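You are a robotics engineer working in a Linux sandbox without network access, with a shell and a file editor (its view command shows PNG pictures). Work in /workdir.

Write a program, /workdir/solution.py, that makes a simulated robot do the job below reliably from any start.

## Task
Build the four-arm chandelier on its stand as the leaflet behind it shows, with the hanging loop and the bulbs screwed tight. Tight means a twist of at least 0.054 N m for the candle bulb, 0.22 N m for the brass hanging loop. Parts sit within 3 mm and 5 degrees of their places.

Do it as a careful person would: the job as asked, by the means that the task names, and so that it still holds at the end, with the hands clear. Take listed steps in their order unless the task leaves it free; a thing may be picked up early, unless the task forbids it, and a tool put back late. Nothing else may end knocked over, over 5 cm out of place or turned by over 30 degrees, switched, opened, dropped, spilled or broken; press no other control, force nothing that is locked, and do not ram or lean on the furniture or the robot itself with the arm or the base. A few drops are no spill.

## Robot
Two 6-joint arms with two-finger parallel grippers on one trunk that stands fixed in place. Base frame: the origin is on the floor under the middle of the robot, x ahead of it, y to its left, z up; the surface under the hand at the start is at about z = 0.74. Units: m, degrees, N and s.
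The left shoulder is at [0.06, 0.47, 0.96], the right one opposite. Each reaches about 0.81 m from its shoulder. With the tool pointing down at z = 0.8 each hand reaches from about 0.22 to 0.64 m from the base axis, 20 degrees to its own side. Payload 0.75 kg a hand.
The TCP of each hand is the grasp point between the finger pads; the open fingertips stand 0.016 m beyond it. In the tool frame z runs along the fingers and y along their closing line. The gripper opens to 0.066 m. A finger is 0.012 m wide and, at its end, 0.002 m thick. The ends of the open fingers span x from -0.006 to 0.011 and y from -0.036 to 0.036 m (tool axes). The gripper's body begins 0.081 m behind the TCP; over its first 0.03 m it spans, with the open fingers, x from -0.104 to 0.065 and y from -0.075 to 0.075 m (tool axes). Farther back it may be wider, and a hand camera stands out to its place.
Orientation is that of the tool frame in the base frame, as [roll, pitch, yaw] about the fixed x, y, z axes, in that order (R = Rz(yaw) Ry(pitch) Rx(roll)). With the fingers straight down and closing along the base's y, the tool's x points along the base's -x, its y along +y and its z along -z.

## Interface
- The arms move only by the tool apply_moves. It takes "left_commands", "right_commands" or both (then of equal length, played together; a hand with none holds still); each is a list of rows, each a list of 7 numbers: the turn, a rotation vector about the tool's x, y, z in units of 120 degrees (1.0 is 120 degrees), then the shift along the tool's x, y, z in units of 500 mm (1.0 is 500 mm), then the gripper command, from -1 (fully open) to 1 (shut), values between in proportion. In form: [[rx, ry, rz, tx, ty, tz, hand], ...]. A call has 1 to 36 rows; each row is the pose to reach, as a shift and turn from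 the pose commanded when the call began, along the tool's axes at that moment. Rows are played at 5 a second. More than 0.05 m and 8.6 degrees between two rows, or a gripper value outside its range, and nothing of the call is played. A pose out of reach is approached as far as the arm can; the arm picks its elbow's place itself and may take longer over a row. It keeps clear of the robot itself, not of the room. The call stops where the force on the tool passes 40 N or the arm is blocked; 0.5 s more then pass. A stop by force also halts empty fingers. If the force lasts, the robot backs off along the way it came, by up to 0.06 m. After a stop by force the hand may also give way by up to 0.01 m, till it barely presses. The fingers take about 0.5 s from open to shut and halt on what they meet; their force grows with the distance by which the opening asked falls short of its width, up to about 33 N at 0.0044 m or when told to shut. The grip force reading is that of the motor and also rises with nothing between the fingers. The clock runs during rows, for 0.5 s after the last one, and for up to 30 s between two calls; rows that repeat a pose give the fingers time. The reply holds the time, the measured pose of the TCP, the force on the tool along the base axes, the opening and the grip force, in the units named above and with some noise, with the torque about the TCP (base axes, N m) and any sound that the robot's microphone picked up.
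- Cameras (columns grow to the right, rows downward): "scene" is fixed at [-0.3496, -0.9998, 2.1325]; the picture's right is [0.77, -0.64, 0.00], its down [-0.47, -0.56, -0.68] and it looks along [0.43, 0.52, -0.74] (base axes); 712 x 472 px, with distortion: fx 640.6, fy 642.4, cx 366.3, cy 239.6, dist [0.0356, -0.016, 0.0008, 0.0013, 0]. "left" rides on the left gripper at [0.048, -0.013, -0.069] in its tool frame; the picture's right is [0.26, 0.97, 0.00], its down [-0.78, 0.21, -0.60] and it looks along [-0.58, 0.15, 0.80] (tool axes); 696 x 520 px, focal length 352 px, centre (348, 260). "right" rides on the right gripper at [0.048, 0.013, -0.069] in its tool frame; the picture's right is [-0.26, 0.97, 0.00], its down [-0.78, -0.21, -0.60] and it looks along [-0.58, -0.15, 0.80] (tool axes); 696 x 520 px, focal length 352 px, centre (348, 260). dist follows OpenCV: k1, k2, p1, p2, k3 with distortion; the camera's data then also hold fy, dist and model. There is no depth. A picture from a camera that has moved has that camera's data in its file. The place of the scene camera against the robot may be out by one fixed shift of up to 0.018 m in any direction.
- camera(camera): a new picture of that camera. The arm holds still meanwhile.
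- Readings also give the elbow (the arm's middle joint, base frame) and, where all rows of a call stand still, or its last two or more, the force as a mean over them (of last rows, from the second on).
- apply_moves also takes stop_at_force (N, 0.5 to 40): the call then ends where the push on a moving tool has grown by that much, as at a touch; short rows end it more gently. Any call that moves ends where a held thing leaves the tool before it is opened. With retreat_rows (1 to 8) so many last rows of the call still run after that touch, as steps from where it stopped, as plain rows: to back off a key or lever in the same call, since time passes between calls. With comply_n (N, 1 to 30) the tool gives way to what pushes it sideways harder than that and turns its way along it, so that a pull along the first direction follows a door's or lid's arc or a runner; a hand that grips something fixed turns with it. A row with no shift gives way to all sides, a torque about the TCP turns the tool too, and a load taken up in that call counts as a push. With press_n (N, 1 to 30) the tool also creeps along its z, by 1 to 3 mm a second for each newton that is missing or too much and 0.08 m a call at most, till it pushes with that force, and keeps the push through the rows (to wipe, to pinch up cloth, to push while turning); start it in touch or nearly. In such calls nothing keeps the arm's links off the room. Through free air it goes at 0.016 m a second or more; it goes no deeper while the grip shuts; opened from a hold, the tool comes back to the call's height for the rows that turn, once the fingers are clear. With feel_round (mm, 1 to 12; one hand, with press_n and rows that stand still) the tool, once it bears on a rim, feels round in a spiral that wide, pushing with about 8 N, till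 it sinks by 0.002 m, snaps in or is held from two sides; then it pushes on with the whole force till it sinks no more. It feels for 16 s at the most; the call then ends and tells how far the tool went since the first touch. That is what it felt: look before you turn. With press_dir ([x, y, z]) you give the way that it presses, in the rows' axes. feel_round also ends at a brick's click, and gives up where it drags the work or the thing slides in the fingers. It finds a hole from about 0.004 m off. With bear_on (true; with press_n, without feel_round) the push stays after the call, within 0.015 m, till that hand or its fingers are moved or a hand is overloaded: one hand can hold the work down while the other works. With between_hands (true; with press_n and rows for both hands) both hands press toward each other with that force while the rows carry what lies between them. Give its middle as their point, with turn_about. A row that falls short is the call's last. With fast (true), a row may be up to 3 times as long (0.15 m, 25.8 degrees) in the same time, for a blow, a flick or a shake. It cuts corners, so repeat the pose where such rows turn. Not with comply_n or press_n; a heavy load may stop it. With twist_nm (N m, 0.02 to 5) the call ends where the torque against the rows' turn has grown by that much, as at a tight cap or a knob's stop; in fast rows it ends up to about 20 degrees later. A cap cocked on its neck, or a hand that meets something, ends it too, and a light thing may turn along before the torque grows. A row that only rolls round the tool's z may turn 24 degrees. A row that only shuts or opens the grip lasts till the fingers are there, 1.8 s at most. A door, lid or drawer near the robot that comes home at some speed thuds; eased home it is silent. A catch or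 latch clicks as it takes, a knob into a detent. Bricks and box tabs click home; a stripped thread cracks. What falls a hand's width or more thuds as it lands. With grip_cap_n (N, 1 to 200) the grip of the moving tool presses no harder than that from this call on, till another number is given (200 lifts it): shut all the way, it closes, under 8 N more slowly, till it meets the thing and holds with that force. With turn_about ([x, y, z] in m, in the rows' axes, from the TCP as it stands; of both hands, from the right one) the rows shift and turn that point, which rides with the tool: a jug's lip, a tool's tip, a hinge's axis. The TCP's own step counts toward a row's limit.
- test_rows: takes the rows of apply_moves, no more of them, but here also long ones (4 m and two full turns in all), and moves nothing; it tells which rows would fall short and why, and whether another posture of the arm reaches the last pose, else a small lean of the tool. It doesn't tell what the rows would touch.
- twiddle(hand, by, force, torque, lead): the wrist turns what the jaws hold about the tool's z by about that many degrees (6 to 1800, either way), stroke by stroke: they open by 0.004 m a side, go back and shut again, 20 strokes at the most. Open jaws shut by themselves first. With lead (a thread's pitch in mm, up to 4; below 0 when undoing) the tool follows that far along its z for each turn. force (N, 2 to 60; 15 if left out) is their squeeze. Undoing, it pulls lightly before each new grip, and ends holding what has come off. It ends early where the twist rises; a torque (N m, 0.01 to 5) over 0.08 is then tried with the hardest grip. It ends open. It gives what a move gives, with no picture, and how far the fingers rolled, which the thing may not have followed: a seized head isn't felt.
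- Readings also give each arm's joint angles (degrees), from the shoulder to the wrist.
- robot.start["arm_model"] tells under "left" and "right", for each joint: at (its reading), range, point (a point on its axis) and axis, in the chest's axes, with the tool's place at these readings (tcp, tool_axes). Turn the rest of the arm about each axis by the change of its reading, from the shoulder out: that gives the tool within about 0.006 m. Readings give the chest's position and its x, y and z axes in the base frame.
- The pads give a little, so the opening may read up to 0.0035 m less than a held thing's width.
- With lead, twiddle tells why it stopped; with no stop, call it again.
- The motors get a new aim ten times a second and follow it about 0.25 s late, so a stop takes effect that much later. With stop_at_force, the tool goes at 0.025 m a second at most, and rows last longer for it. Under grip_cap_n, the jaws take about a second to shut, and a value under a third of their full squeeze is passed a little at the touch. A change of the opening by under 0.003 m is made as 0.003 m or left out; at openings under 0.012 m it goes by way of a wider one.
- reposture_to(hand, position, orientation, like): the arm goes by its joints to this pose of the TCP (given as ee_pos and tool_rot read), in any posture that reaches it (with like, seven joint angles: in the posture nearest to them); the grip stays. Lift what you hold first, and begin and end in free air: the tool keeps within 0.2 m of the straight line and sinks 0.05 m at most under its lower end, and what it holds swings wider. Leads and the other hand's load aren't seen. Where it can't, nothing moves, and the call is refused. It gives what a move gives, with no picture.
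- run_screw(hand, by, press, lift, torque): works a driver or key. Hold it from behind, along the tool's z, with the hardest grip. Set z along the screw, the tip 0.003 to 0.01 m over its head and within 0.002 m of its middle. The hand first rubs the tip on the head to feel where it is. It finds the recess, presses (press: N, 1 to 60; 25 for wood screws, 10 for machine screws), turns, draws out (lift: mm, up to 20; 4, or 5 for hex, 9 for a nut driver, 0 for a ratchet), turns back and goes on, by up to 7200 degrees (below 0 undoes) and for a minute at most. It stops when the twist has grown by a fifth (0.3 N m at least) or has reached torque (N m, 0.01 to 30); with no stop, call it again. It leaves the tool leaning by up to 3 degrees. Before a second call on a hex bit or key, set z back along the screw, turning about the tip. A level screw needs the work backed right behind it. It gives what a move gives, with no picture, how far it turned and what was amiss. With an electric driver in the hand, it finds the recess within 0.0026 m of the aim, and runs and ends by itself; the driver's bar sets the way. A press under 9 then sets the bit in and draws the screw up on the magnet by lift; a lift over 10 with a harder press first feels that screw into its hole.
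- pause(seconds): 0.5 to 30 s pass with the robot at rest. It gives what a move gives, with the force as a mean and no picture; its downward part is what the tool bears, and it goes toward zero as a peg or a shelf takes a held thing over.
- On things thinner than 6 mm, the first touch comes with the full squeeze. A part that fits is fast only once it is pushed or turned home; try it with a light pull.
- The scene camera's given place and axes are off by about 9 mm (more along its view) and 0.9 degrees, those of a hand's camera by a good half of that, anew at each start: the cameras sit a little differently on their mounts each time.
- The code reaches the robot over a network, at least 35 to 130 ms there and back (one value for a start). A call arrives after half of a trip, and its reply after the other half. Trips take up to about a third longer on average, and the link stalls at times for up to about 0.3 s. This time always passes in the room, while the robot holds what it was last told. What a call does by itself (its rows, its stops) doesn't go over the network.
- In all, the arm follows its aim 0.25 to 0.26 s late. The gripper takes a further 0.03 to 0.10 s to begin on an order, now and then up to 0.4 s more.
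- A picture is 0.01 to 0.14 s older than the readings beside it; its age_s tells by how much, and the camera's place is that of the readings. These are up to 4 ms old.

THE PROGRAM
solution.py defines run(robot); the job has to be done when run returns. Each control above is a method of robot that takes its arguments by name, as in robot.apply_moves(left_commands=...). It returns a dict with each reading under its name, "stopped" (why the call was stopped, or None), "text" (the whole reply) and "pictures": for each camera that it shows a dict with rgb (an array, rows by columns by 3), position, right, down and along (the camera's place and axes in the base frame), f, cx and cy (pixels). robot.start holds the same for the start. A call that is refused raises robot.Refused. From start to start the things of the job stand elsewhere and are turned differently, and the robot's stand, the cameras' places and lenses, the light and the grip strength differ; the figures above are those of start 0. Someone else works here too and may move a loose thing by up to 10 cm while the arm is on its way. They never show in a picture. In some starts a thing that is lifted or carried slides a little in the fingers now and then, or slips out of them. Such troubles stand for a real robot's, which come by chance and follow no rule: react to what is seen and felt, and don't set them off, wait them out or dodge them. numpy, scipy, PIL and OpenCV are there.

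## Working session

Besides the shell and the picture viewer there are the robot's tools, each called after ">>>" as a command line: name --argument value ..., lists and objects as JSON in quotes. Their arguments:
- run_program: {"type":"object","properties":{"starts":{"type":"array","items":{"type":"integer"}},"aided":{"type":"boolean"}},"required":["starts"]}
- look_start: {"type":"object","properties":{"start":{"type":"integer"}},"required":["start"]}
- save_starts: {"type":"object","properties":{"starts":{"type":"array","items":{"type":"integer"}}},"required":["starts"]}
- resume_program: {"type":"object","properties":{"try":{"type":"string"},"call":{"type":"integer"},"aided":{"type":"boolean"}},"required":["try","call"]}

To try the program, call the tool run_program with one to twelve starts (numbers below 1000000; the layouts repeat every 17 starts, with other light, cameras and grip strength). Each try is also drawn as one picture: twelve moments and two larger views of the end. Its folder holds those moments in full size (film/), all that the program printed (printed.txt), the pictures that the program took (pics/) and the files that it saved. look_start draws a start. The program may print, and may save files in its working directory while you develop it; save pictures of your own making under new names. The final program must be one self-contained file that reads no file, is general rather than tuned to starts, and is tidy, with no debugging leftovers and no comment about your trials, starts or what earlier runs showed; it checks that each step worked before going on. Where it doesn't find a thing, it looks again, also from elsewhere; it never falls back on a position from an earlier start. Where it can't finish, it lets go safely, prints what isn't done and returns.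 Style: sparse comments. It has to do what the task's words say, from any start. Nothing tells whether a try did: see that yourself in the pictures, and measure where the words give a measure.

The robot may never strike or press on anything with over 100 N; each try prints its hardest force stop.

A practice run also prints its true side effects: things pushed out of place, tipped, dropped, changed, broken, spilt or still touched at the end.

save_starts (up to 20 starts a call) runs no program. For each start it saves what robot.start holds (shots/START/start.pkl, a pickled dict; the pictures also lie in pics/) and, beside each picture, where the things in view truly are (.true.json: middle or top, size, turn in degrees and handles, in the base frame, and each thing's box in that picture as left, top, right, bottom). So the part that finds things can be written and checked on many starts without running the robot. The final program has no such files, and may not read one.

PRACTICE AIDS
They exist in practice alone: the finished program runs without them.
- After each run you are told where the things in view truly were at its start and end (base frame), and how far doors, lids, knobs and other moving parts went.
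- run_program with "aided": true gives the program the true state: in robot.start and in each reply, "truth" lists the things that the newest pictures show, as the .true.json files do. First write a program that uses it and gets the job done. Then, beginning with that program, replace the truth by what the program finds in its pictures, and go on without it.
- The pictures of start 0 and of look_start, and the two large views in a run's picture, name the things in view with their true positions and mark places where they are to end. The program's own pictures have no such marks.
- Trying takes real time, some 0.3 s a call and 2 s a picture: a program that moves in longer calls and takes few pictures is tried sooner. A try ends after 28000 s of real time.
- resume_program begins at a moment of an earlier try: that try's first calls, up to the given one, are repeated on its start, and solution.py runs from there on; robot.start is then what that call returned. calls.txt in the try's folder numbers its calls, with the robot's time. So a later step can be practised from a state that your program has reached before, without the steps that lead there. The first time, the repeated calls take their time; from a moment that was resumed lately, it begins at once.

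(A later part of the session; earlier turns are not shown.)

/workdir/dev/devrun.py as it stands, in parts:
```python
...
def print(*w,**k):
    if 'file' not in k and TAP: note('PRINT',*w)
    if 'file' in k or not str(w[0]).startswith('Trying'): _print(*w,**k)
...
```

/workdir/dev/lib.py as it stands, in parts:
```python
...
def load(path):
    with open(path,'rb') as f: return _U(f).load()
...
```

```bash
cd /workdir; cat tmp/a1.py; cat tmp/c2.py; cat dev/lib.py; cat dev/s20_kin.py
```

```text
import pickle,re,sys,glob,numpy as np
run=sys.argv[1]
for s in sys.argv[2:]:
    d=f'runs/{run}_start{s}'
    L={n:(name,kw,r) for n,name,kw,r in pickle.load(open(d+'/log.pkl','rb'))}
    import os
    txt=open(d+'/log.txt' if os.path.exists(d+'/log.txt') else d+'/printed.txt').read()
    def st(n):
        r=L[n][2];B=[t for t in r['truth'] if 'body' in t['name']]
        if not B: return 'nobody'
        B=B[0];side='left' if 'left_commands' in L[n0][1] else 'right'
        ee=np.array(L[n0][2][side+'_ee_pos'])
        A=[t for t in r['truth'] if 'arm' in t['name']]
        if not A: return 'noarm'
        a=min(A,key=lambda t:np.linalg.norm(np.array(t['centre'])-ee))
        v=(np.array(a['centre'])-B['centre'])[:2]*1000
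        ang=np.degrees(np.arctan2(v[1],v[0]));k=np.round((ang-B['yaw']-45)/90);al=np.radians(B['yaw']+45+90*k)
        u=np.array([np.cos(al),np.sin(al)])
        return f"r{v@u-77.5:+.0f} t{u[0]*v[1]-u[1]*v[0]:+.0f} y{(a['yaw']-np.degrees(al)+180)%360-180:+.0f} T{a['tilt']} z{(a['centre'][2]-.8575)*1000:+.0f}"
    for m in re.finditer(r'#(\d+)\] (probe arm \d miss (\S+) depth (\S+)|down arm height (\S+))',txt):
        n0=int(m.group(1));side='L' if 'left_commands' in L[n0][1] else 'R'
        if m.group(3): print(s,n0,side,'probe',m.group(4),'|',st(n0-1),'|',st(n0))
        else: print(s,n0,side,'   down',m.group(5),'|',st(n0),'|',st(n0+1),'|',st(n0+2))
import pickle,sys,numpy as np
L=pickle.load(open(f'/workdir/runs/{sys.argv[1]}/log.pkl','rb'))
for n,name,kw,r in L:
    if int(sys.argv[2])<=n<=int(sys.argv[3]):
        s=kw.get('camera') or kw.get('hand') or ('left' if 'left_commands' in kw else 'right')
        if name=='camera': print(n,name,s);continue
        print(n,name[:5],s,len(kw.get(s+'_commands',[])),np.round(r[s+'_ee_pos'],4),np.round(r[s+'_joint angles'],1).tolist(),'F',r[s+'_ft_force'],'M',r[s+'_wrist_torque'],'w',r[s+'_width'],(r['stopped'] or '')[:40],r.get('sound') or '')
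import pickle,sys,json,os,time,glob
for f in sorted(glob.glob('/workdir/dev/s[0-9][0-9]_*.py')): exec(compile(open(f).read(),f,'exec'))
sys.path.insert(0,'/workdir/dev')
from mont import mont
exec(open('/workdir/dev/devtools.py').read())

class _U(pickle.Unpickler):
    def persistent_load(s,p): return None if p=='robot' else SHAPES[p[1]]
    def find_class(s,m,n): return globals()[n] if n in globals() and not m.startswith(('numpy','scipy','builtins')) else Job if n=='DevJob' else super().find_class(m,n)
def snap(run,n):
    with open(f'/workdir/runs/{run}/b_{n}.pkl','rb') as f: world,hand,q,width,png,f_,centre=_U(f).load()
    v=View.__new__(View);Picture.__init__(v,dict(rgb=cv2.imdecode(png,1),f=f_,cx=centre[0]+.5,cy=centre[1]+.5));v.hand,v.q,v.width=hand,q,width
    return world,hand,v
def cp(run,n):
    with open(f'/workdir/runs/{run}/cp_{n}.pkl','rb') as f: return _U(f).load()[1]
def tile(ims,c=2,path='/workdir/tmp/m.jpg'):
    ims=ims+[ims[0]*0]*(-len(ims)%c);cv2.imwrite(path,np.vstack([np.hstack(ims[k:k+c]) for k in range(0,len(ims),c)]))
def plot(x,y,c=None,title='',xl=None,yl=None,size=(420,300)):
    W,H=size;im=np.full((H,W,3),255,np.uint8);xl=xl or (np.min(x),np.max(x)+1e-9);yl=yl or (np.min(y),np.max(y)+1e-9)
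    f=lambda a,b:(int(40+(a-xl[0])/(xl[1]-xl[0])*(W-50)),int(H-20-(b-yl[0])/(yl[1]-yl[0])*(H-40)))
    for t in np.linspace(0,1,5):
        a,b=xl[0]+t*(xl[1]-xl[0]),yl[0]+t*(yl[1]-yl[0])
        cv2.line(im,f(a,yl[0]),f(a,yl[1]),(220,)*3);cv2.line(im,f(xl[0],b),f(xl[1],b),(220,)*3)
        cv2.putText(im,f'{a:.3g}',(f(a,0)[0]-15,H-5),0,.35,0);cv2.putText(im,f'{b:.3g}',(0,f(0,b)[1]+4),0,.35,0)
    for k,(a,b) in enumerate(zip(x,y)): cv2.circle(im,f(a,b),2,(0,0,220) if c is None or c[k]>0 else (220,0,0) if c[k]<0 else (0,160,0),-1)
    cv2.putText(im,title,(45,13),0,.45,0);return im
class _P(pickle.Pickler):
    def persistent_id(s,o): return ('shape',next(k for k,v in SHAPES.items() if v is o)) if isinstance(o,Shape) and o is not FINGERTIP else None
def dump(o,path):
    with open(path,'wb') as f: _P(f).dump(o)
def load(path):
    with open(path,'rb') as f: return _U(f).load()
def calls(run): return sorted(int(f.split('_')[-1][:-4]) for f in glob.glob(f'/workdir/runs/{run}/b_*.pkl'))
def truth_at(run,n):
    L=pickle.load(open(f'/workdir/runs/{run}/log.pkl','rb'));return next(r for k,_,_,r in L if k==n).get('truth',[])

# ---------------------------------------------------------------- the arm's geometry

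SHOULDER = {"left": np.array([0.06, 0.47, 0.96]), "right": np.array([0.06, -0.47, 0.96])}
MIRROR = {"left": -1.0, "right": 1.0}
UPPER_ARM, FOREARM, HAND = np.array([0.0595, 0.0, 0.3]), 0.3, 0.1997
DOWN = np.diag([-1.0, 1.0, -1.0])
OPEN = 0.066
JOINTS = np.array([[-100, -60, 21, -150, 20, -162], [140, 66, 141, 150, 122, 162]])


def elbow(side, q):
    return SHOULDER[side] + rz(MIRROR[side] * q[..., 0]) @ ry(q[..., 1]) @ UPPER_ARM


def forward(side, q):
    m = MIRROR[side]
    fore = rz(m * q[..., 0]) @ ry(q[..., 1] + q[..., 2])
    R = fore @ rz(m * q[..., 3]) @ ry(q[..., 4]) @ rz(m * q[..., 5])
    return pose(elbow(side, q) + fore[..., 2] * FOREARM + R[..., 2] * HAND, R)


def inverse(side, T):
    """Joint angles for poses of the tool; out of reach, those of the stretched arm."""
    m, upper = MIRROR[side], norm(UPPER_ARM)
    wrist = T[..., :3, 3] - T[..., :3, 2] * HAND - SHOULDER[side]
    cosine = np.clip((norm(wrist) ** 2 - upper ** 2 - FOREARM ** 2) / (2 * upper * FOREARM), -1, 1)
    bend, crank, swing = np.arccos(cosine), np.arctan2(UPPER_ARM[0], UPPER_ARM[2]), heading(wrist)
    pitch = (np.arctan2(norm(wrist[..., :2]), wrist[..., 2]) - crank
             - np.arctan2(FOREARM * np.sin(bend), upper + FOREARM * cosine)) / DEG
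    bend = (bend + crank) / DEG
    M = (rz(swing) @ ry(pitch + bend)).swapaxes(-1, -2) @ T[..., :3, :3]
    return np.stack([m * swing, pitch, bend, m * heading(M[..., 2]), lean(M), m * heading(M[..., 2, :2] * [-1, 1])], -1)


def strain(q):
    """How awkward postures are; infinite beyond the joints' ranges."""
    slack = np.minimum(q - JOINTS[0], JOINTS[1] - q)
    cost = (np.clip(1 - slack / [20, 6, 20, 70, 18, 30], 0, 1) ** 2).sum(-1)
    return np.where(slack.min(-1) < 0, np.inf, cost)


def friction(q):
    """By how many degrees each joint's command has to lead it: against sagging, and toward where it goes."""
    upper = (ry(q[1]) @ UPPER_ARM)[0]
    reach = norm((apply(forward("right", q), -0.1 * UP) - SHOULDER["right"])[:2])
    return (np.array([0, -0.31 - 1.62 * (reach + upper), -0.08 - 0.96 * (reach - upper), 0, 0, 0]),
            np.array([0.14, 0.49 + 0.98 * (reach + upper), 0.15 + 0.89 * (reach - upper), 0.12, 0.2, 0.19]))
```

```bash
cd /workdir; cat dev/s70_plan.py
```

```text
# ---------------------------------------------------------------- planning

SPARE, LIFT, HOVER = 10 * MM, 28 * MM, 20 * MM
SOCKET = np.array([91.1 * MM, 0, 0])
SCREWS = {"loop": 1.5 * MM, "bulb": 2.8 * MM}
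# The point gripped, the turns about z and tilts of the tool, how far beyond the TCP the point lies, the width,
# and the slant of a bent tube there.
SITES = {
    "body": [((0, 0, 113), (0,), range(-60, 61, 15), 10, 9.8)],
    "arm": [((91.1, 0, 62), (60, 90, 120, 240, 270, 300), range(-90, 91, 15), 4, 18.4),
            ((7, 0, 38), (0, 180), range(-90, 91, 15), 7, 7.6), ((20, 0, 48), (0, 180), range(-90, 91, 15), 5, 7.6),
            ((0, 0, 12), (90, 270), (-105, -90, -75, 75, 90, 105), 11, 18),
            ((91.1, 0, 64), (90, 270), (-90, -75, -60, -45, 45, 60, 75, 90), 10, 18.4),
            ((39, 0, 33.3), (90, 270), (-120, -105, -90, -75, 75, 90, 105, 120), 11, 7.6, -29)],
    "plate": [((0, 0, 6.4), (0,), range(-45, 46, 15), 11, 52.8), ((0, 0, 3), (0,), range(135, 226, 15), 11, 52.8)],
    "baluster": [((0, 0, 20), (0,), range(-165, 181, 15), 4, 45.8)],
    "bead": [((0, 0, 15), (0,), range(-90, 91, 15), 6, 33.7)],
    "loop": [((0, 0, 40), (0,), range(-60, 61, 15), 3, 7.2), ((0, 0, 32.3), (90,), range(-105, 106, 15), 11, 36.8),
             ((0, 0, 7), (0, 45, 90, 135), range(-90, 91, 15), 10, 26.2)],
    "pan": [((0, 0, 9), (0,), range(-60, 61, 15), 10, 54), ((0, 0, 8.5), (0,), range(135, 226, 15), 11, 54)],
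    "sleeve": [((0, 0, 27), (0,), range(-90, 91, 15), 7, 27.1), ((0, 0, 19), (0,), (-75, -60, -45, 45, 60, 75), 10, 27.1),
               ((0, 0, 35), (0,), range(-75, 76, 15), 10, 27.1)],
    "bulb": [((0, 0, 53), (0,), range(-105, 106, 15), 3, 35.6), ((0, 0, 9), (0,), range(90, 271, 15), 10, 13.2)],
}


def site_grips(kind, point, yaws, tilts, depth, width, slant=0):
    for yaw, tilt in product(yaws, tilts):
        higher = 2.2 * abs(np.sin(2 * tilt * DEG)) * np.sign(90 - tilt) * (kind in ("plate", "pan"))
        aside = 0 if kind in SCREWS and tilt == 0 else 3.2
        T = pose((point + UP * higher) * MM, ry(slant) @ rz(yaw) @ ry(tilt) @ DOWN)
        yield T @ pose((-aside * MM, 0, -depth * MM)), width * MM


@lru_cache(None)
def grips(kind):
    """Poses of the tool in the part's frame, and the part's width at each."""
    return tuple(np.array(column) for column in zip(*[grip for site in SITES[kind] for grip in site_grips(kind, *site)]))


@lru_cache(None)
def twins(kind):
    """The turns that leave a part as it was."""
    turns = pose(R=rz(np.arange(0, 360, {"arm": 360, "loop": 180}.get(kind, 15))))
    if kind in ("sleeve", "bead"):
        return np.vstack([turns, turns @ pose(UP * SHAPES[kind].high[2], DOWN)])
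    return turns


def levelled(kind, T):
    """A round part's pose, turned about its axis till its y is level."""
    return T if kind in ("arm", "loop") else T @ pose(R=rz(heading(T[2, :2])))


def unease(kind, holds):
    """How ill holds suit the fitting of a part."""
    tilt = lean(holds @ pose(R=DOWN))
    if kind in ("sleeve", "bead"):
        tilt = np.minimum(tilt, 180 - tilt)
    tip = apply(holds, np.array([[0, 0, 6 * MM]]))[:, 0]
    if kind == "arm":
        across = np.abs(holds[:, 1, 1])
        return np.where((norm(tip[:, :2] - SOCKET[:2]) < 0.012) & (tilt < 35), (tilt / 30) ** 2 + 2 * across ** 2, np.inf)
    if kind in SCREWS:
        flat = kind == "bulb" or (np.abs(holds[:, 1, 1]) > 0.9) & (tip[:, 2] > 0.025)
        return np.where((tilt < 20) & flat, (tilt / 10) ** 2, np.inf)
    return np.where(tilt < 95, (tilt / 45) ** 2, np.inf)


def backed(T, distance):
    return T @ pose((0, 0, -distance))


def spun(T, point, angle):
    """T turned about the upright through a point."""
    return pose(point) @ pose(R=rz(angle)) @ pose(-point) @ T


class Place:
    """Where a part comes to rest in the frame of a thing, and how far above that its guide begins."""

    def __init__(self, parent, T, entry=0.0, final=False):
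        self.parent, self.T, self.entry, self.final = parent, T, entry, final

    def pose(self):
        return self.parent.pose() @ self.T

    def tool(self, load, height, pitch=0.0):
        """The pose of the tool that holds its load so high above the place."""
        return shifted(self.pose() @ pose(R=ry(-pitch)), UP * height) @ inv(load.value)

    def height(self, part):
        return part.pose()[2, 3] - self.pose()[2, 3]


class Room:
    """What a hand has to keep clear of. It may come close to the ground and to the snug things."""

    def __init__(self, world, hand, without=(), snug=None, ghosts=(), partner=False):
        self.hand, self.items, self.floor = hand, [], snug is not None
        for thing in world.things(hand.load, *without):
            self.add(thing.shape.solids, thing.pose(), self.floor and (thing in snug or thing is world.tray))
        for kind, T in ghosts:
            self.add(SHAPES[kind].solids, T)
        self.add(FURNITURE, np.eye(4))
        if world.leaflet is not None:
            self.add([LEAFLET], world.leaflet)
        if partner:
            other = hand.partner
            X, radii = other.balls(other.q, other.width)
            back, width, arm = inv(other.pose()), other.width, X[-4:]
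            self.items.append((lambda Y: np.minimum(gripper_distance(apply(back, Y), width),
                                                    norm(Y[:, None] - arm).min(1) - 0.05) - 4 * MM,
                               X.min(0) - 0.05, X.max(0) + 0.05, False))

    def add(self, solids, T, snug=False):
        for solid in solids:
            if not getattr(solid, "flat", False):
                corners = apply(T, solid.corners)
                self.items.append((placed(solid, T), corners.min(0), corners.max(0), snug))

    def gap(self, X, radii):
        """For each set of balls, the least distance to anything, up to 25 mm."""
        shape, radii = X.shape[:-1], np.broadcast_to(radii, X.shape[:-1]).ravel()
        X = X.reshape(-1, 3)
        low, high = (np.ascontiguousarray(X.T) + sign * (radii + 0.025) for sign in (-1, 1))
        gaps = np.minimum(X[:, 2] - radii - TABLE, 0.025)
        if self.floor:
            gaps[gaps > 0] = 0.025
        for distance, a, b, snug in self.items:
            k = np.flatnonzero((high[1] > a[1]) & (low[1] < b[1]) & (low[2] < b[2]) & (high[0] > a[0]) & (low[0] < b[0]))
            if len(k):
                d = distance(X[k]) - radii[k]
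                gaps[k] = np.minimum(gaps[k], np.where(snug & (d > 0), 1, d))
        return gaps.reshape(shape).min(-1)

    def effort(self, stages, width, cost=0.0, collide=True):
        """Adds to cost how awkward and how tight it is to take the tool through the stages."""
        joints = [self.hand.joints_for(T) for T in stages]
        cost = cost + np.max([strain(q) for q in joints], axis=0)
        cost = cost + sum(4 * (np.abs(joints[0] - q).max(-1) < 12) for q in self.hand.shunned)
        width, tight = np.broadcast_to(np.minimum(width, OPEN), cost.shape), np.zeros(cost.shape)
        for q in joints if collide else []:
            left = np.isfinite(cost + tight)
            for k in np.array_split(np.flatnonzero(left), left.sum() // 600 + 1):
                gap = self.gap(*self.hand.balls(q.reshape(-1, 6)[k], width.ravel()[k]))
                tight.flat[k] = np.maximum(tight.flat[k], np.where(gap > 0, 2 * (1 - ramp(gap, 0, 0.012)) ** 2, np.inf))
        return cost + tight

    def takes(self, kind, holds, widths, T, collide=True):
        """Costs and poses of the tool for picking a part up, by hold and by twin."""
        G = T[..., None, None, :, :] @ twins(kind) @ holds[:, None]
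        slope = lean(G @ pose(R=DOWN))
        cost = np.where(slope < 80, (slope / 60) ** 2, np.inf) + 3 * G[..., 2, 1] ** 2
        stages = [G, backed(G, 0.022), backed(G, 0.045), shifted(G, UP * LIFT)]
        return self.effort(stages, widths[:, None] + SPARE, cost, collide), G

    def puts(self, kind, holds, widths, places, collide=True):
        """Costs of putting a part down by hold and by way, and the ways as (place, twin, drop)."""
        turns = twins("pan" if kind == "loop" and lean(places[0].T) < 5 else kind)
        falls = kind not in ("arm", *SCREWS)
        ways = [(place, turn, drop) for place in places for turn in turns
                for drop in ((0, 0.012, 0.024) if falls and place.entry > 0.03 else (0,))]
        rests = {place: place.pose() for place in places}
        T = np.array([shifted(rests[place] @ turn, UP * drop) for place, turn, drop in ways])
        rise, drops = np.array([(place.entry + HOVER - drop, drop) for place, _, drop in ways]).T
        P = T @ holds[:, None]
        stages = [P, backed(P, 0.025), shifted(P, UP * rise[:, None] / 2), shifted(P, UP * rise[:, None])]
        cost = 30 * drops + np.where(lean(P @ pose(R=DOWN)) < 95, 0, np.inf)
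        if places[0].final:
            cost = cost + unease(kind, holds)[:, None]
            if kind in SCREWS:
                stages += [spun(P, T[:, :3, 3], -angle) for angle in range(30, 241, 30)]
        return self.effort(stages, widths[:, None] + SPARE, cost, collide), ways

    def route(self, goal):
        """Joint angles along a curve to the goal that keeps its distance from everything, or None."""
        hand, rng, t = self.hand, np.random.default_rng(0), np.linspace(0, 1, 41)[:, None]
        start, width, best = hand.q, hand.width if hand.load else max(hand.width, hand.asked), (np.inf, None)
        straight = start + (goal - start) * t * t * (3 - 2 * t)
        low, high = np.minimum(JOINTS[0], start), np.maximum(JOINTS[1], start)
        for size in (0, 6, 12, 20, 30, 42, 20, 30):
            bends = rng.normal(size=(2, 14 if size else 1, 1, 6)) * [0.45, 0.45, 0.6, 0.4, 0.5, 0.4] + [0, -1, 0.5, 0, 0.4, 0]
            paths = np.clip(straight + size * 3 * t * (1 - t) * ((1 - t) * bends[0] + t * bends[1]), low, high)
            X, radii = hand.balls(paths, width, hand.load)
            gaps = self.gap(X, radii)
            gone = np.cumsum(norm(np.diff(X, axis=1, prepend=X[:, :1]))[..., :8].mean(-1), axis=1)
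            wanted = np.minimum(gaps[:, :1] - MM + 0.15 * gone, gaps[:, -1:] - MM + 0.15 * (gone[:, -1:] - gone))
            short = (np.minimum(wanted, 0.02) - gaps).max(1).clip(0)
            touches = gaps.min(1) < np.minimum(gaps[:, [0, -1]].min(1), 4 * MM) - MM
            cost = np.where(touches, np.inf, gone[:, -1] + 60 * short)
            best = min(best, (cost.min(), paths[cost.argmin()]), key=lambda entry: entry[0])
            if np.isfinite(cost.min()) and short[cost.argmin()] == 0:
                break
        return None if best[1] is None else paced(hand, best[1])


def paced(hand, path):
    """The path in rows that start and end gently."""
    T = hand.pose(path)
    turns = norm(turn_vector(T[1:, :3, :3] @ T[:-1, :3, :3].swapaxes(1, 2))) / DEG
    rows = np.max([norm(np.diff(T[:, :3, 3], axis=0)) / (0.03 if hand.load else 0.04), turns / 7.5,
                   np.abs(np.diff(path, axis=0)).max(1) / 8], axis=0)
    marks = np.r_[0, np.cumsum(rows + 1e-6)]
    count = int(marks[-1]) + 3
    paces = np.minimum(np.minimum(np.arange(1, count + 1), np.arange(count, 0, -1)) / 2.5, 1)
    return np.transpose([np.interp(np.cumsum(paces) / paces.sum() * marks[-1], marks, q) for q in path.T])


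def passes(kind, holds, widths, wanted):
    """Costs of taking a part out of the other hand by its hold, by grip and by twin, and the grips."""
    takers, spans = grips(kind)
    G = twins(kind) @ takers[:, None]
    costs = np.full((len(holds), *G.shape[:2]), np.inf)
    k = np.flatnonzero(np.isfinite(wanted))
    X = np.concatenate([apply(backed(G[k], back), opened(np.minimum(spans[k, None] + SPARE, OPEN))) for back in (0, 0.025)], -2)
    for cost, hold, width in zip(costs, holds, widths):
        gap = (gripper_distance(apply(inv(hold), X), width + SPARE) - np.tile(RADII, 2)).min(-1)
        cost[k] = wanted[k, None] + np.where(gap > 4 * MM, 3 * (1 - ramp(gap, 0, 0.03)) ** 2, np.inf)
    return costs, G
```

```bash
cd /workdir; python tmp/c2.py 025_start11 109 127 | cut -c1-220; python tmp/c2.py 025_start0 194 216 | grep -v camera | cut -c1-220; python - <<'E'
import pickle,numpy as np
for run,ns in (('025_start11',(111,113,122,124,128,133)),('025_start0',(199,205,211,226,256,286,299,303,305))):
    L={n:r for n,_,_,r in pickle.load(open(f'runs/{run}/log.pkl','rb'))}
    for n in ns: print(run,n,[(t['name'][6:11],t['centre'],t.get('yaw'),t.get('tilt')) for t in L[n]['truth'] if 'arm' in t['name'] or 'body' in t['name']])
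E
```

```text
109 apply left 36 [ 0.2983 -0.1328  0.9295] [63.4, 52.4, 0.0, 35.4, 17.4, 71.0, 137.3] F [-12.2, 26.0, -3.5] M [0.03, 0.07, -0.03] w 0.0177  
110 apply left 3 [ 0.3317 -0.132   0.9204] [60.7, 56.0, 0.0, 30.8, 17.7, 70.5, 138.6] F [-10.5, 16.5, -1.2] M [0.14, 0.11, -0.05] w 0.0177  
111 camera left
112 apply left 3 [ 0.3338 -0.1348  0.9094] [60.1, 64.0, 0.0, 17.0, 19.2, 78.4, 136.3] F [-6.6, 10.0, 0.9] M [-0.1, -0.16, 0.07] w 0.0177  
113 camera left
114 apply left 2 [ 0.3344 -0.1356  0.9075] [60.1, 64.0, 0.0, 17.3, 19.4, 77.9, 136.6] F [0.8, -1.6, 4.8] M [0.34, 0.04, -0.13] w 0.0177  
115 apply left 2 [ 0.3335 -0.136   0.9046] [60.2, 64.6, 0.0, 16.5, 19.1, 78.2, 137.0] F [-6.0, 12.5, 1.8] M [-0.42, -0.19, 0.04] w 0.0177  
116 apply left 2 [ 0.3332 -0.1355  0.9047] [60.1, 65.3, 0.0, 15.1, 19.1, 79.1, 137.1] F [-6.2, 9.1, 1.7] M [-0.35, -0.28, 0.08] w 0.0177  
117 apply left 2 [ 0.3332 -0.1356  0.9045] [60.1, 65.5, 0.0, 14.7, 19.1, 79.3, 137.1] F [-6.3, 8.7, 2.6] M [-0.33, -0.33, 0.12] w 0.0177  
118 apply left 2 [ 0.3321 -0.1327  0.8828] [60.1, 65.7, 0.0, 18.1, 19.2, 77.8, 136.8] F [7.3, -14.0, 0.1] M [0.15, -0.07, -0.06] w 0.0182  
119 apply left 5 [ 0.3344 -0.1364  0.9253] [60.1, 64.7, 0.0, 12.7, 19.0, 80.5, 137.9] F [-0.2, -1.1, 1.2] M [0.28, 0.19, -0.08] w 0.0177  
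120 apply left 4 [ 0.333  -0.1346  0.889 ] [60.1, 67.3, 0.0, 13.8, 19.1, 79.6, 137.1] F [-4.8, 6.0, 1.2] M [-0.12, -0.23, 0.1] w 0.0177  
121 apply left 4 [ 0.333  -0.1317  0.8993] [60.1, 64.4, 0.0, 17.7, 19.0, 78.7, 137.0] F [8.9, -15.7, -4.7] M [0.22, -0.01, 0.02] w 0.0177  
122 camera left
123 apply left 5 [ 0.3347 -0.1383  0.8734] [60.2, 67.2, 0.0, 17.1, 19.3, 76.0, 135.7] F [-4.3, 7.1, -2.3] M [-0.14, -0.14, 0.04] w 0.0177  
124 camera left
125 apply left 2 [ 0.3348 -0.138   0.8668] [60.2, 63.4, 0.0, 26.1, 19.9, 70.1, 133.1] F [4.5, -5.2, -6.4] M [0.29, 0.14, -0.11] w 0.0177  
126 apply left 4 [ 0.3349 -0.1379  0.8666] [60.2, 63.3, 0.0, 26.4, 19.7, 69.9, 133.1] F [8.7, -15.9, 0.4] M [0.2, 0.19, -0.07] w 0.0296  
127 apply left 5 [ 0.34   -0.1131  0.909 ] [58.5, 53.9, 0.0, 36.7, 20.4, 70.1, 131.1] F [16.6, -28.1, -0.2] M [-0.19, -0.24, 0.15] w 0.0296  
194 apply left 2 [ 0.233  -0.1515  0.9117] [71.8, 44.7, 0.0, 54.2, 10.8, 52.9, -18.2] F [5.2, -13.1, -2.0] M [0.33, 0.07, -0.07] w 0.0178  
195 apply left 2 [ 0.2334 -0.1493  0.9111] [71.8, 44.6, 0.0, 54.2, 10.3, 53.5, -18.1] F [-0.5, 1.2, -6.3] M [-0.34, -0.02, 0.09] w 0.0178  
196 apply left 2 [ 0.2335 -0.1503  0.9117] [71.8, 44.6, 0.0, 54.2, 10.3, 53.3, -18.1] F [3.4, -11.8, -3.4] M [0.35, 0.11, -0.09] w 0.0178  
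197 apply left 2 [ 0.2326 -0.1488  0.912 ] [71.8, 44.6, 0.0, 54.1, 10.4, 54.0, -17.9] F [-3.0, 11.1, -7.2] M [-0.36, -0.02, 0.01] w 0.0178  
198 apply left 4 [ 0.233  -0.1488  0.9039] [71.8, 44.6, 0.0, 55.7, 10.6, 51.9, -19.1] F [2.4, -4.7, 5.4] M [0.35, -0.01, -0.1] w 0.0178  
200 apply left 4 [ 0.2331 -0.1497  0.8968] [71.8, 45.2, 0.0, 55.9, 10.9, 51.1, -19.4] F [-1.3, -1.9, 6.8] M [0.51, -0.01, 0.02] w 0.0178  
202 apply left 4 [ 0.2327 -0.15    0.8918] [71.8, 45.4, 0.0, 56.7, 11.2, 49.9, -20.1] F [0.9, -4.9, 7.5] M [0.43, -0.05, -0.02] w 0.0178  
204 apply left 4 [ 0.2323 -0.1504  0.8887] [71.8, 45.6, 0.0, 56.9, 11.5, 49.5, -20.4] F [0.2, -4.1, 8.6] M [0.41, -0.14, -0.05] w 0.0178  
206 apply left 3 [ 0.2319 -0.1507  0.8871] [71.9, 45.7, 0.0, 57.1, 11.2, 49.1, -20.1] F [0.4, -6.5, 9.2] M [0.45, -0.03, 0.0] w 0.0178  
208 apply left 3 [ 0.2319 -0.1507  0.8866] [71.9, 45.8, 0.0, 56.9, 11.2, 49.3, -20.1] F [-3.9, 7.4, 4.3] M [0.4, -0.15, -0.12] w 0.0178  
210 apply left 2 [ 0.2322 -0.1509  0.8868] [71.8, 45.9, 0.0, 56.9, 11.7, 49.3, -20.2] F [-9.4, 22.9, 0.4] M [-0.32, -0.31, 0.05] w 0.0176  
212 apply left 2 [ 0.2322 -0.1509  0.8866] [71.8, 46.0, 0.0, 56.5, 11.7, 49.7, -20.2] F [-6.6, 14.2, 1.1] M [-0.19, -0.25, 0.05] w 0.0176  
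213 apply left 7 [ 0.2409 -0.1434  0.9014] [71.0, 46.0, 0.0, 52.8, 9.9, 56.1, -18.2] F [1.9, 2.8, -20.8] M [-0.37, 0.18, -0.01] w 0.018  
215 apply left 7 [ 0.2302 -0.1494  0.8857] [72.0, 45.6, 0.0, 57.3, 11.3, 49.4, -20.4] F [4.7, -17.0, 6.9] M [0.57, -0.21, -0.1] w 0.018  
025_start11 111 [('chand', [0.423, -0.228, 0.848], -72.0, 0), (' bras', [0.38, 0.203, 0.793], -90.0, 1), (' bras', [0.363, -0.165, 0.897], 142.0, 1), (' bras', [0.53, 0.202, 0.793], -90.0, 1), (' bras', [0.603, 0.202, 0.793], -90.0, 1)]
025_start11 113 [('chand', [0.423, -0.228, 0.848], -72.0, 0), (' bras', [0.38, 0.203, 0.793], -90.0, 1), (' bras', [0.363, -0.17, 0.886], 138.0, 1), (' bras', [0.53, 0.202, 0.793], -90.0, 1), (' bras', [0.603, 0.202, 0.793], -90.0, 1)]
025_start11 122 [('chand', [0.423, -0.228, 0.848], -72.0, 0), (' bras', [0.38, 0.203, 0.793], -90.0, 1), (' bras', [0.367, -0.164, 0.887], 156.0, 41), (' bras', [0.53, 0.202, 0.793], -90.0, 1), (' bras', [0.603, 0.202, 0.793], -90.0, 1)]
025_start11 124 [('chand', [0.423, -0.228, 0.848], -72.0, 0), (' bras', [0.38, 0.203, 0.793], -90.0, 1), (' bras', [0.37, -0.171, 0.865], 158.0, 46), (' bras', [0.53, 0.202, 0.793], -90.0, 1), (' bras', [0.603, 0.202, 0.793], -90.0, 1)]
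025_start11 128 [('chand', [0.423, -0.228, 0.848], -72.0, 0), (' bras', [0.38, 0.203, 0.793], -90.0, 1), (' bras', [0.345, -0.233, 0.772], 112.0, 53), (' bras', [0.53, 0.202, 0.793], -90.0, 1), (' bras', [0.603, 0.202, 0.793], -90.0, 1)]
025_start11 133 [('chand', [0.423, -0.228, 0.848], -72.0, 0), (' bras', [0.38, 0.203, 0.793], -90.0, 1), (' bras', [0.345, -0.233, 0.772], 112.0, 53), (' bras', [0.53, 0.202, 0.793], -90.0, 1), (' bras', [0.603, 0.202, 0.793], -90.0, 1)]
025_start0 199 [('chand', [0.353, -0.141, 0.848], -44.0, 0), (' bras', [0.351, -0.063, 0.855], 91.0, 1), (' bras', [0.277, -0.143, 0.876], -179.0, 2), (' bras', [0.481, 0.257, 0.793], -90.0, 1), (' bras', [0.554, 0.257, 0.793], -90.0, 1)]
025_start0 205 [('chand', [0.353, -0.141, 0.848], -44.0, 0), (' bras', [0.352, -0.063, 0.855], 91.0, 1), (' bras', [0.277, -0.144, 0.862], -178.0, 2), (' bras', [0.481, 0.257, 0.793], -90.0, 1), (' bras', [0.554, 0.257, 0.793], -90.0, 1)]
025_start0 211 [('chand', [0.353, -0.141, 0.848], -44.0, 0), (' bras', [0.352, -0.063, 0.855], 91.0, 1), (' bras', [0.277, -0.144, 0.86], -178.0, 2), (' bras', [0.481, 0.257, 0.793], -90.0, 2), (' bras', [0.554, 0.257, 0.793], -90.0, 1)]
025_start0 226 [('chand', [0.352, -0.14, 0.848], -45.0, 0), (' bras', [0.352, -0.062, 0.855], 90.0, 1), (' bras', [0.276, -0.142, 0.86], -177.0, 1), (' bras', [0.481, 0.257, 0.793], -90.0, 2), (' bras', [0.554, 0.257, 0.793], -90.0, 2)]
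025_start0 256 [('chand', [0.35, -0.139, 0.848], -45.0, 0), (' bras', [0.35, -0.062, 0.855], 90.0, 1), (' bras', [0.273, -0.142, 0.86], -177.0, 1), (' bras', [0.481, 0.257, 0.793], -90.0, 2), (' bras', [0.554, 0.257, 0.793], -90.0, 2)]
025_start0 286 [('chand', [0.346, -0.138, 0.848], -45.0, 0), (' bras', [0.346, -0.06, 0.855], 90.0, 1), (' bras', [0.269, -0.14, 0.86], -178.0, 2), (' bras', [0.481, 0.256, 0.793], -90.0, 2), (' bras', [0.553, 0.257, 0.793], -90.0, 2)]
025_start0 299 [('chand', [0.341, -0.137, 0.848], -46.0, 0), (' bras', [0.343, -0.059, 0.855], 89.0, 1), (' bras', [0.265, -0.138, 0.858], -179.0, 1), (' bras', [0.482, 0.256, 0.793], -90.0, 2), (' bras', [0.553, 0.256, 0.793], -90.0, 2)]
025_start0 303 [('chand', [0.341, -0.137, 0.848], -46.0, 0), (' bras', [0.343, -0.059, 0.855], 89.0, 1), (' bras', [0.264, -0.136, 0.855], 179.0, 1), (' bras', [0.482, 0.256, 0.793], -90.0, 2), (' bras', [0.553, 0.256, 0.793], -90.0, 2)]
025_start0 305 [('chand', [0.341, -0.137, 0.848], -46.0, 0), (' bras', [0.343, -0.059, 0.855], 89.0, 1), (' bras', [0.264, -0.136, 0.855], 179.0, 1), (' bras', [0.482, 0.256, 0.793], -90.0, 2), (' bras', [0.553, 0.256, 0.793], -90.0, 2)]
```

```bash
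cd /workdir; for d in runs/023_* runs/025_* runs/022*; do echo $d $(ls -l --time-style=+%H:%M:%S -tr $d/b_*.pkl | sed -n '1p;$p' | awk '{print $6,$7}' | sed 's#runs/[^/]*/##g') $(ls $d/b_*.pkl | wc -l) $(grep -h cpu $d/log.txt $d/printed.txt 2>/dev/null| tail -1); done; nproc
```

```text
runs/023_start1 03:57:26 b_5.pkl 04:18:41 b_133.pkl 43 [ 347 #138] cpu 147.1079
runs/023_start10 03:56:42 b_5.pkl 04:13:44 b_163.pkl 50 [ 383 #174] cpu 114.4530
runs/023_start11 03:56:47 b_5.pkl 04:43:10 b_500.pkl 151 [1134 #501] cpu 376.4187
runs/023_start12 03:56:00 b_5.pkl 04:50:43 b_677.pkl 134 [1263 #679] cpu 150.1605
runs/023_start16 03:57:25 b_5.pkl 04:31:12 b_285.pkl 106 [ 789 #295] cpu 498.2036
runs/023_start2 03:57:31 b_5.pkl 05:29:32 b_972.pkl 263 [2007 #972] cpu 420.6988
runs/023_start3 03:56:01 b_5.pkl 04:23:01 b_280.pkl 90 [ 712 #311] cpu 238.6371
runs/023_start4 03:56:00 b_5.pkl 05:06:26 b_881.pkl 261 [1987 #886] cpu 483.1849
runs/023_start5 03:57:36 b_5.pkl 04:21:25 b_240.pkl 81 [ 629 #268] cpu 271.2979
runs/023_start6 03:55:57 b_5.pkl 04:18:09 b_281.pkl 82 [ 604 #282] cpu 110.2389
runs/023_start7 03:56:50 b_5.pkl 05:37:41 b_936.pkl 393 [2973 #937] cpu 1539.1339
runs/023_start8 03:56:42 b_5.pkl 04:25:32 b_343.pkl 100 [ 827 #410] cpu 222.6520
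runs/025_start0 06:40:48 b_5.pkl 07:07:55 b_400.pkl 125 [ 590 #400] cpu 140.4713
runs/025_start11 06:40:48 b_5.pkl 07:02:40 b_317.pkl 93 [ 584 #317] cpu 121.1458
runs/025_start2 06:40:49 b_5.pkl 06:58:57 b_283.pkl 76 [ 480 #283] cpu 96.3974
runs/025_start5 06:40:53 b_5.pkl 07:03:03 b_351.pkl 100 [ 573 #351] cpu 109.2204
runs/022_start0 03:36:43 b_5.pkl 03:51:31 b_271.pkl 69 [ 462 #271] cpu 75.3172
2
```

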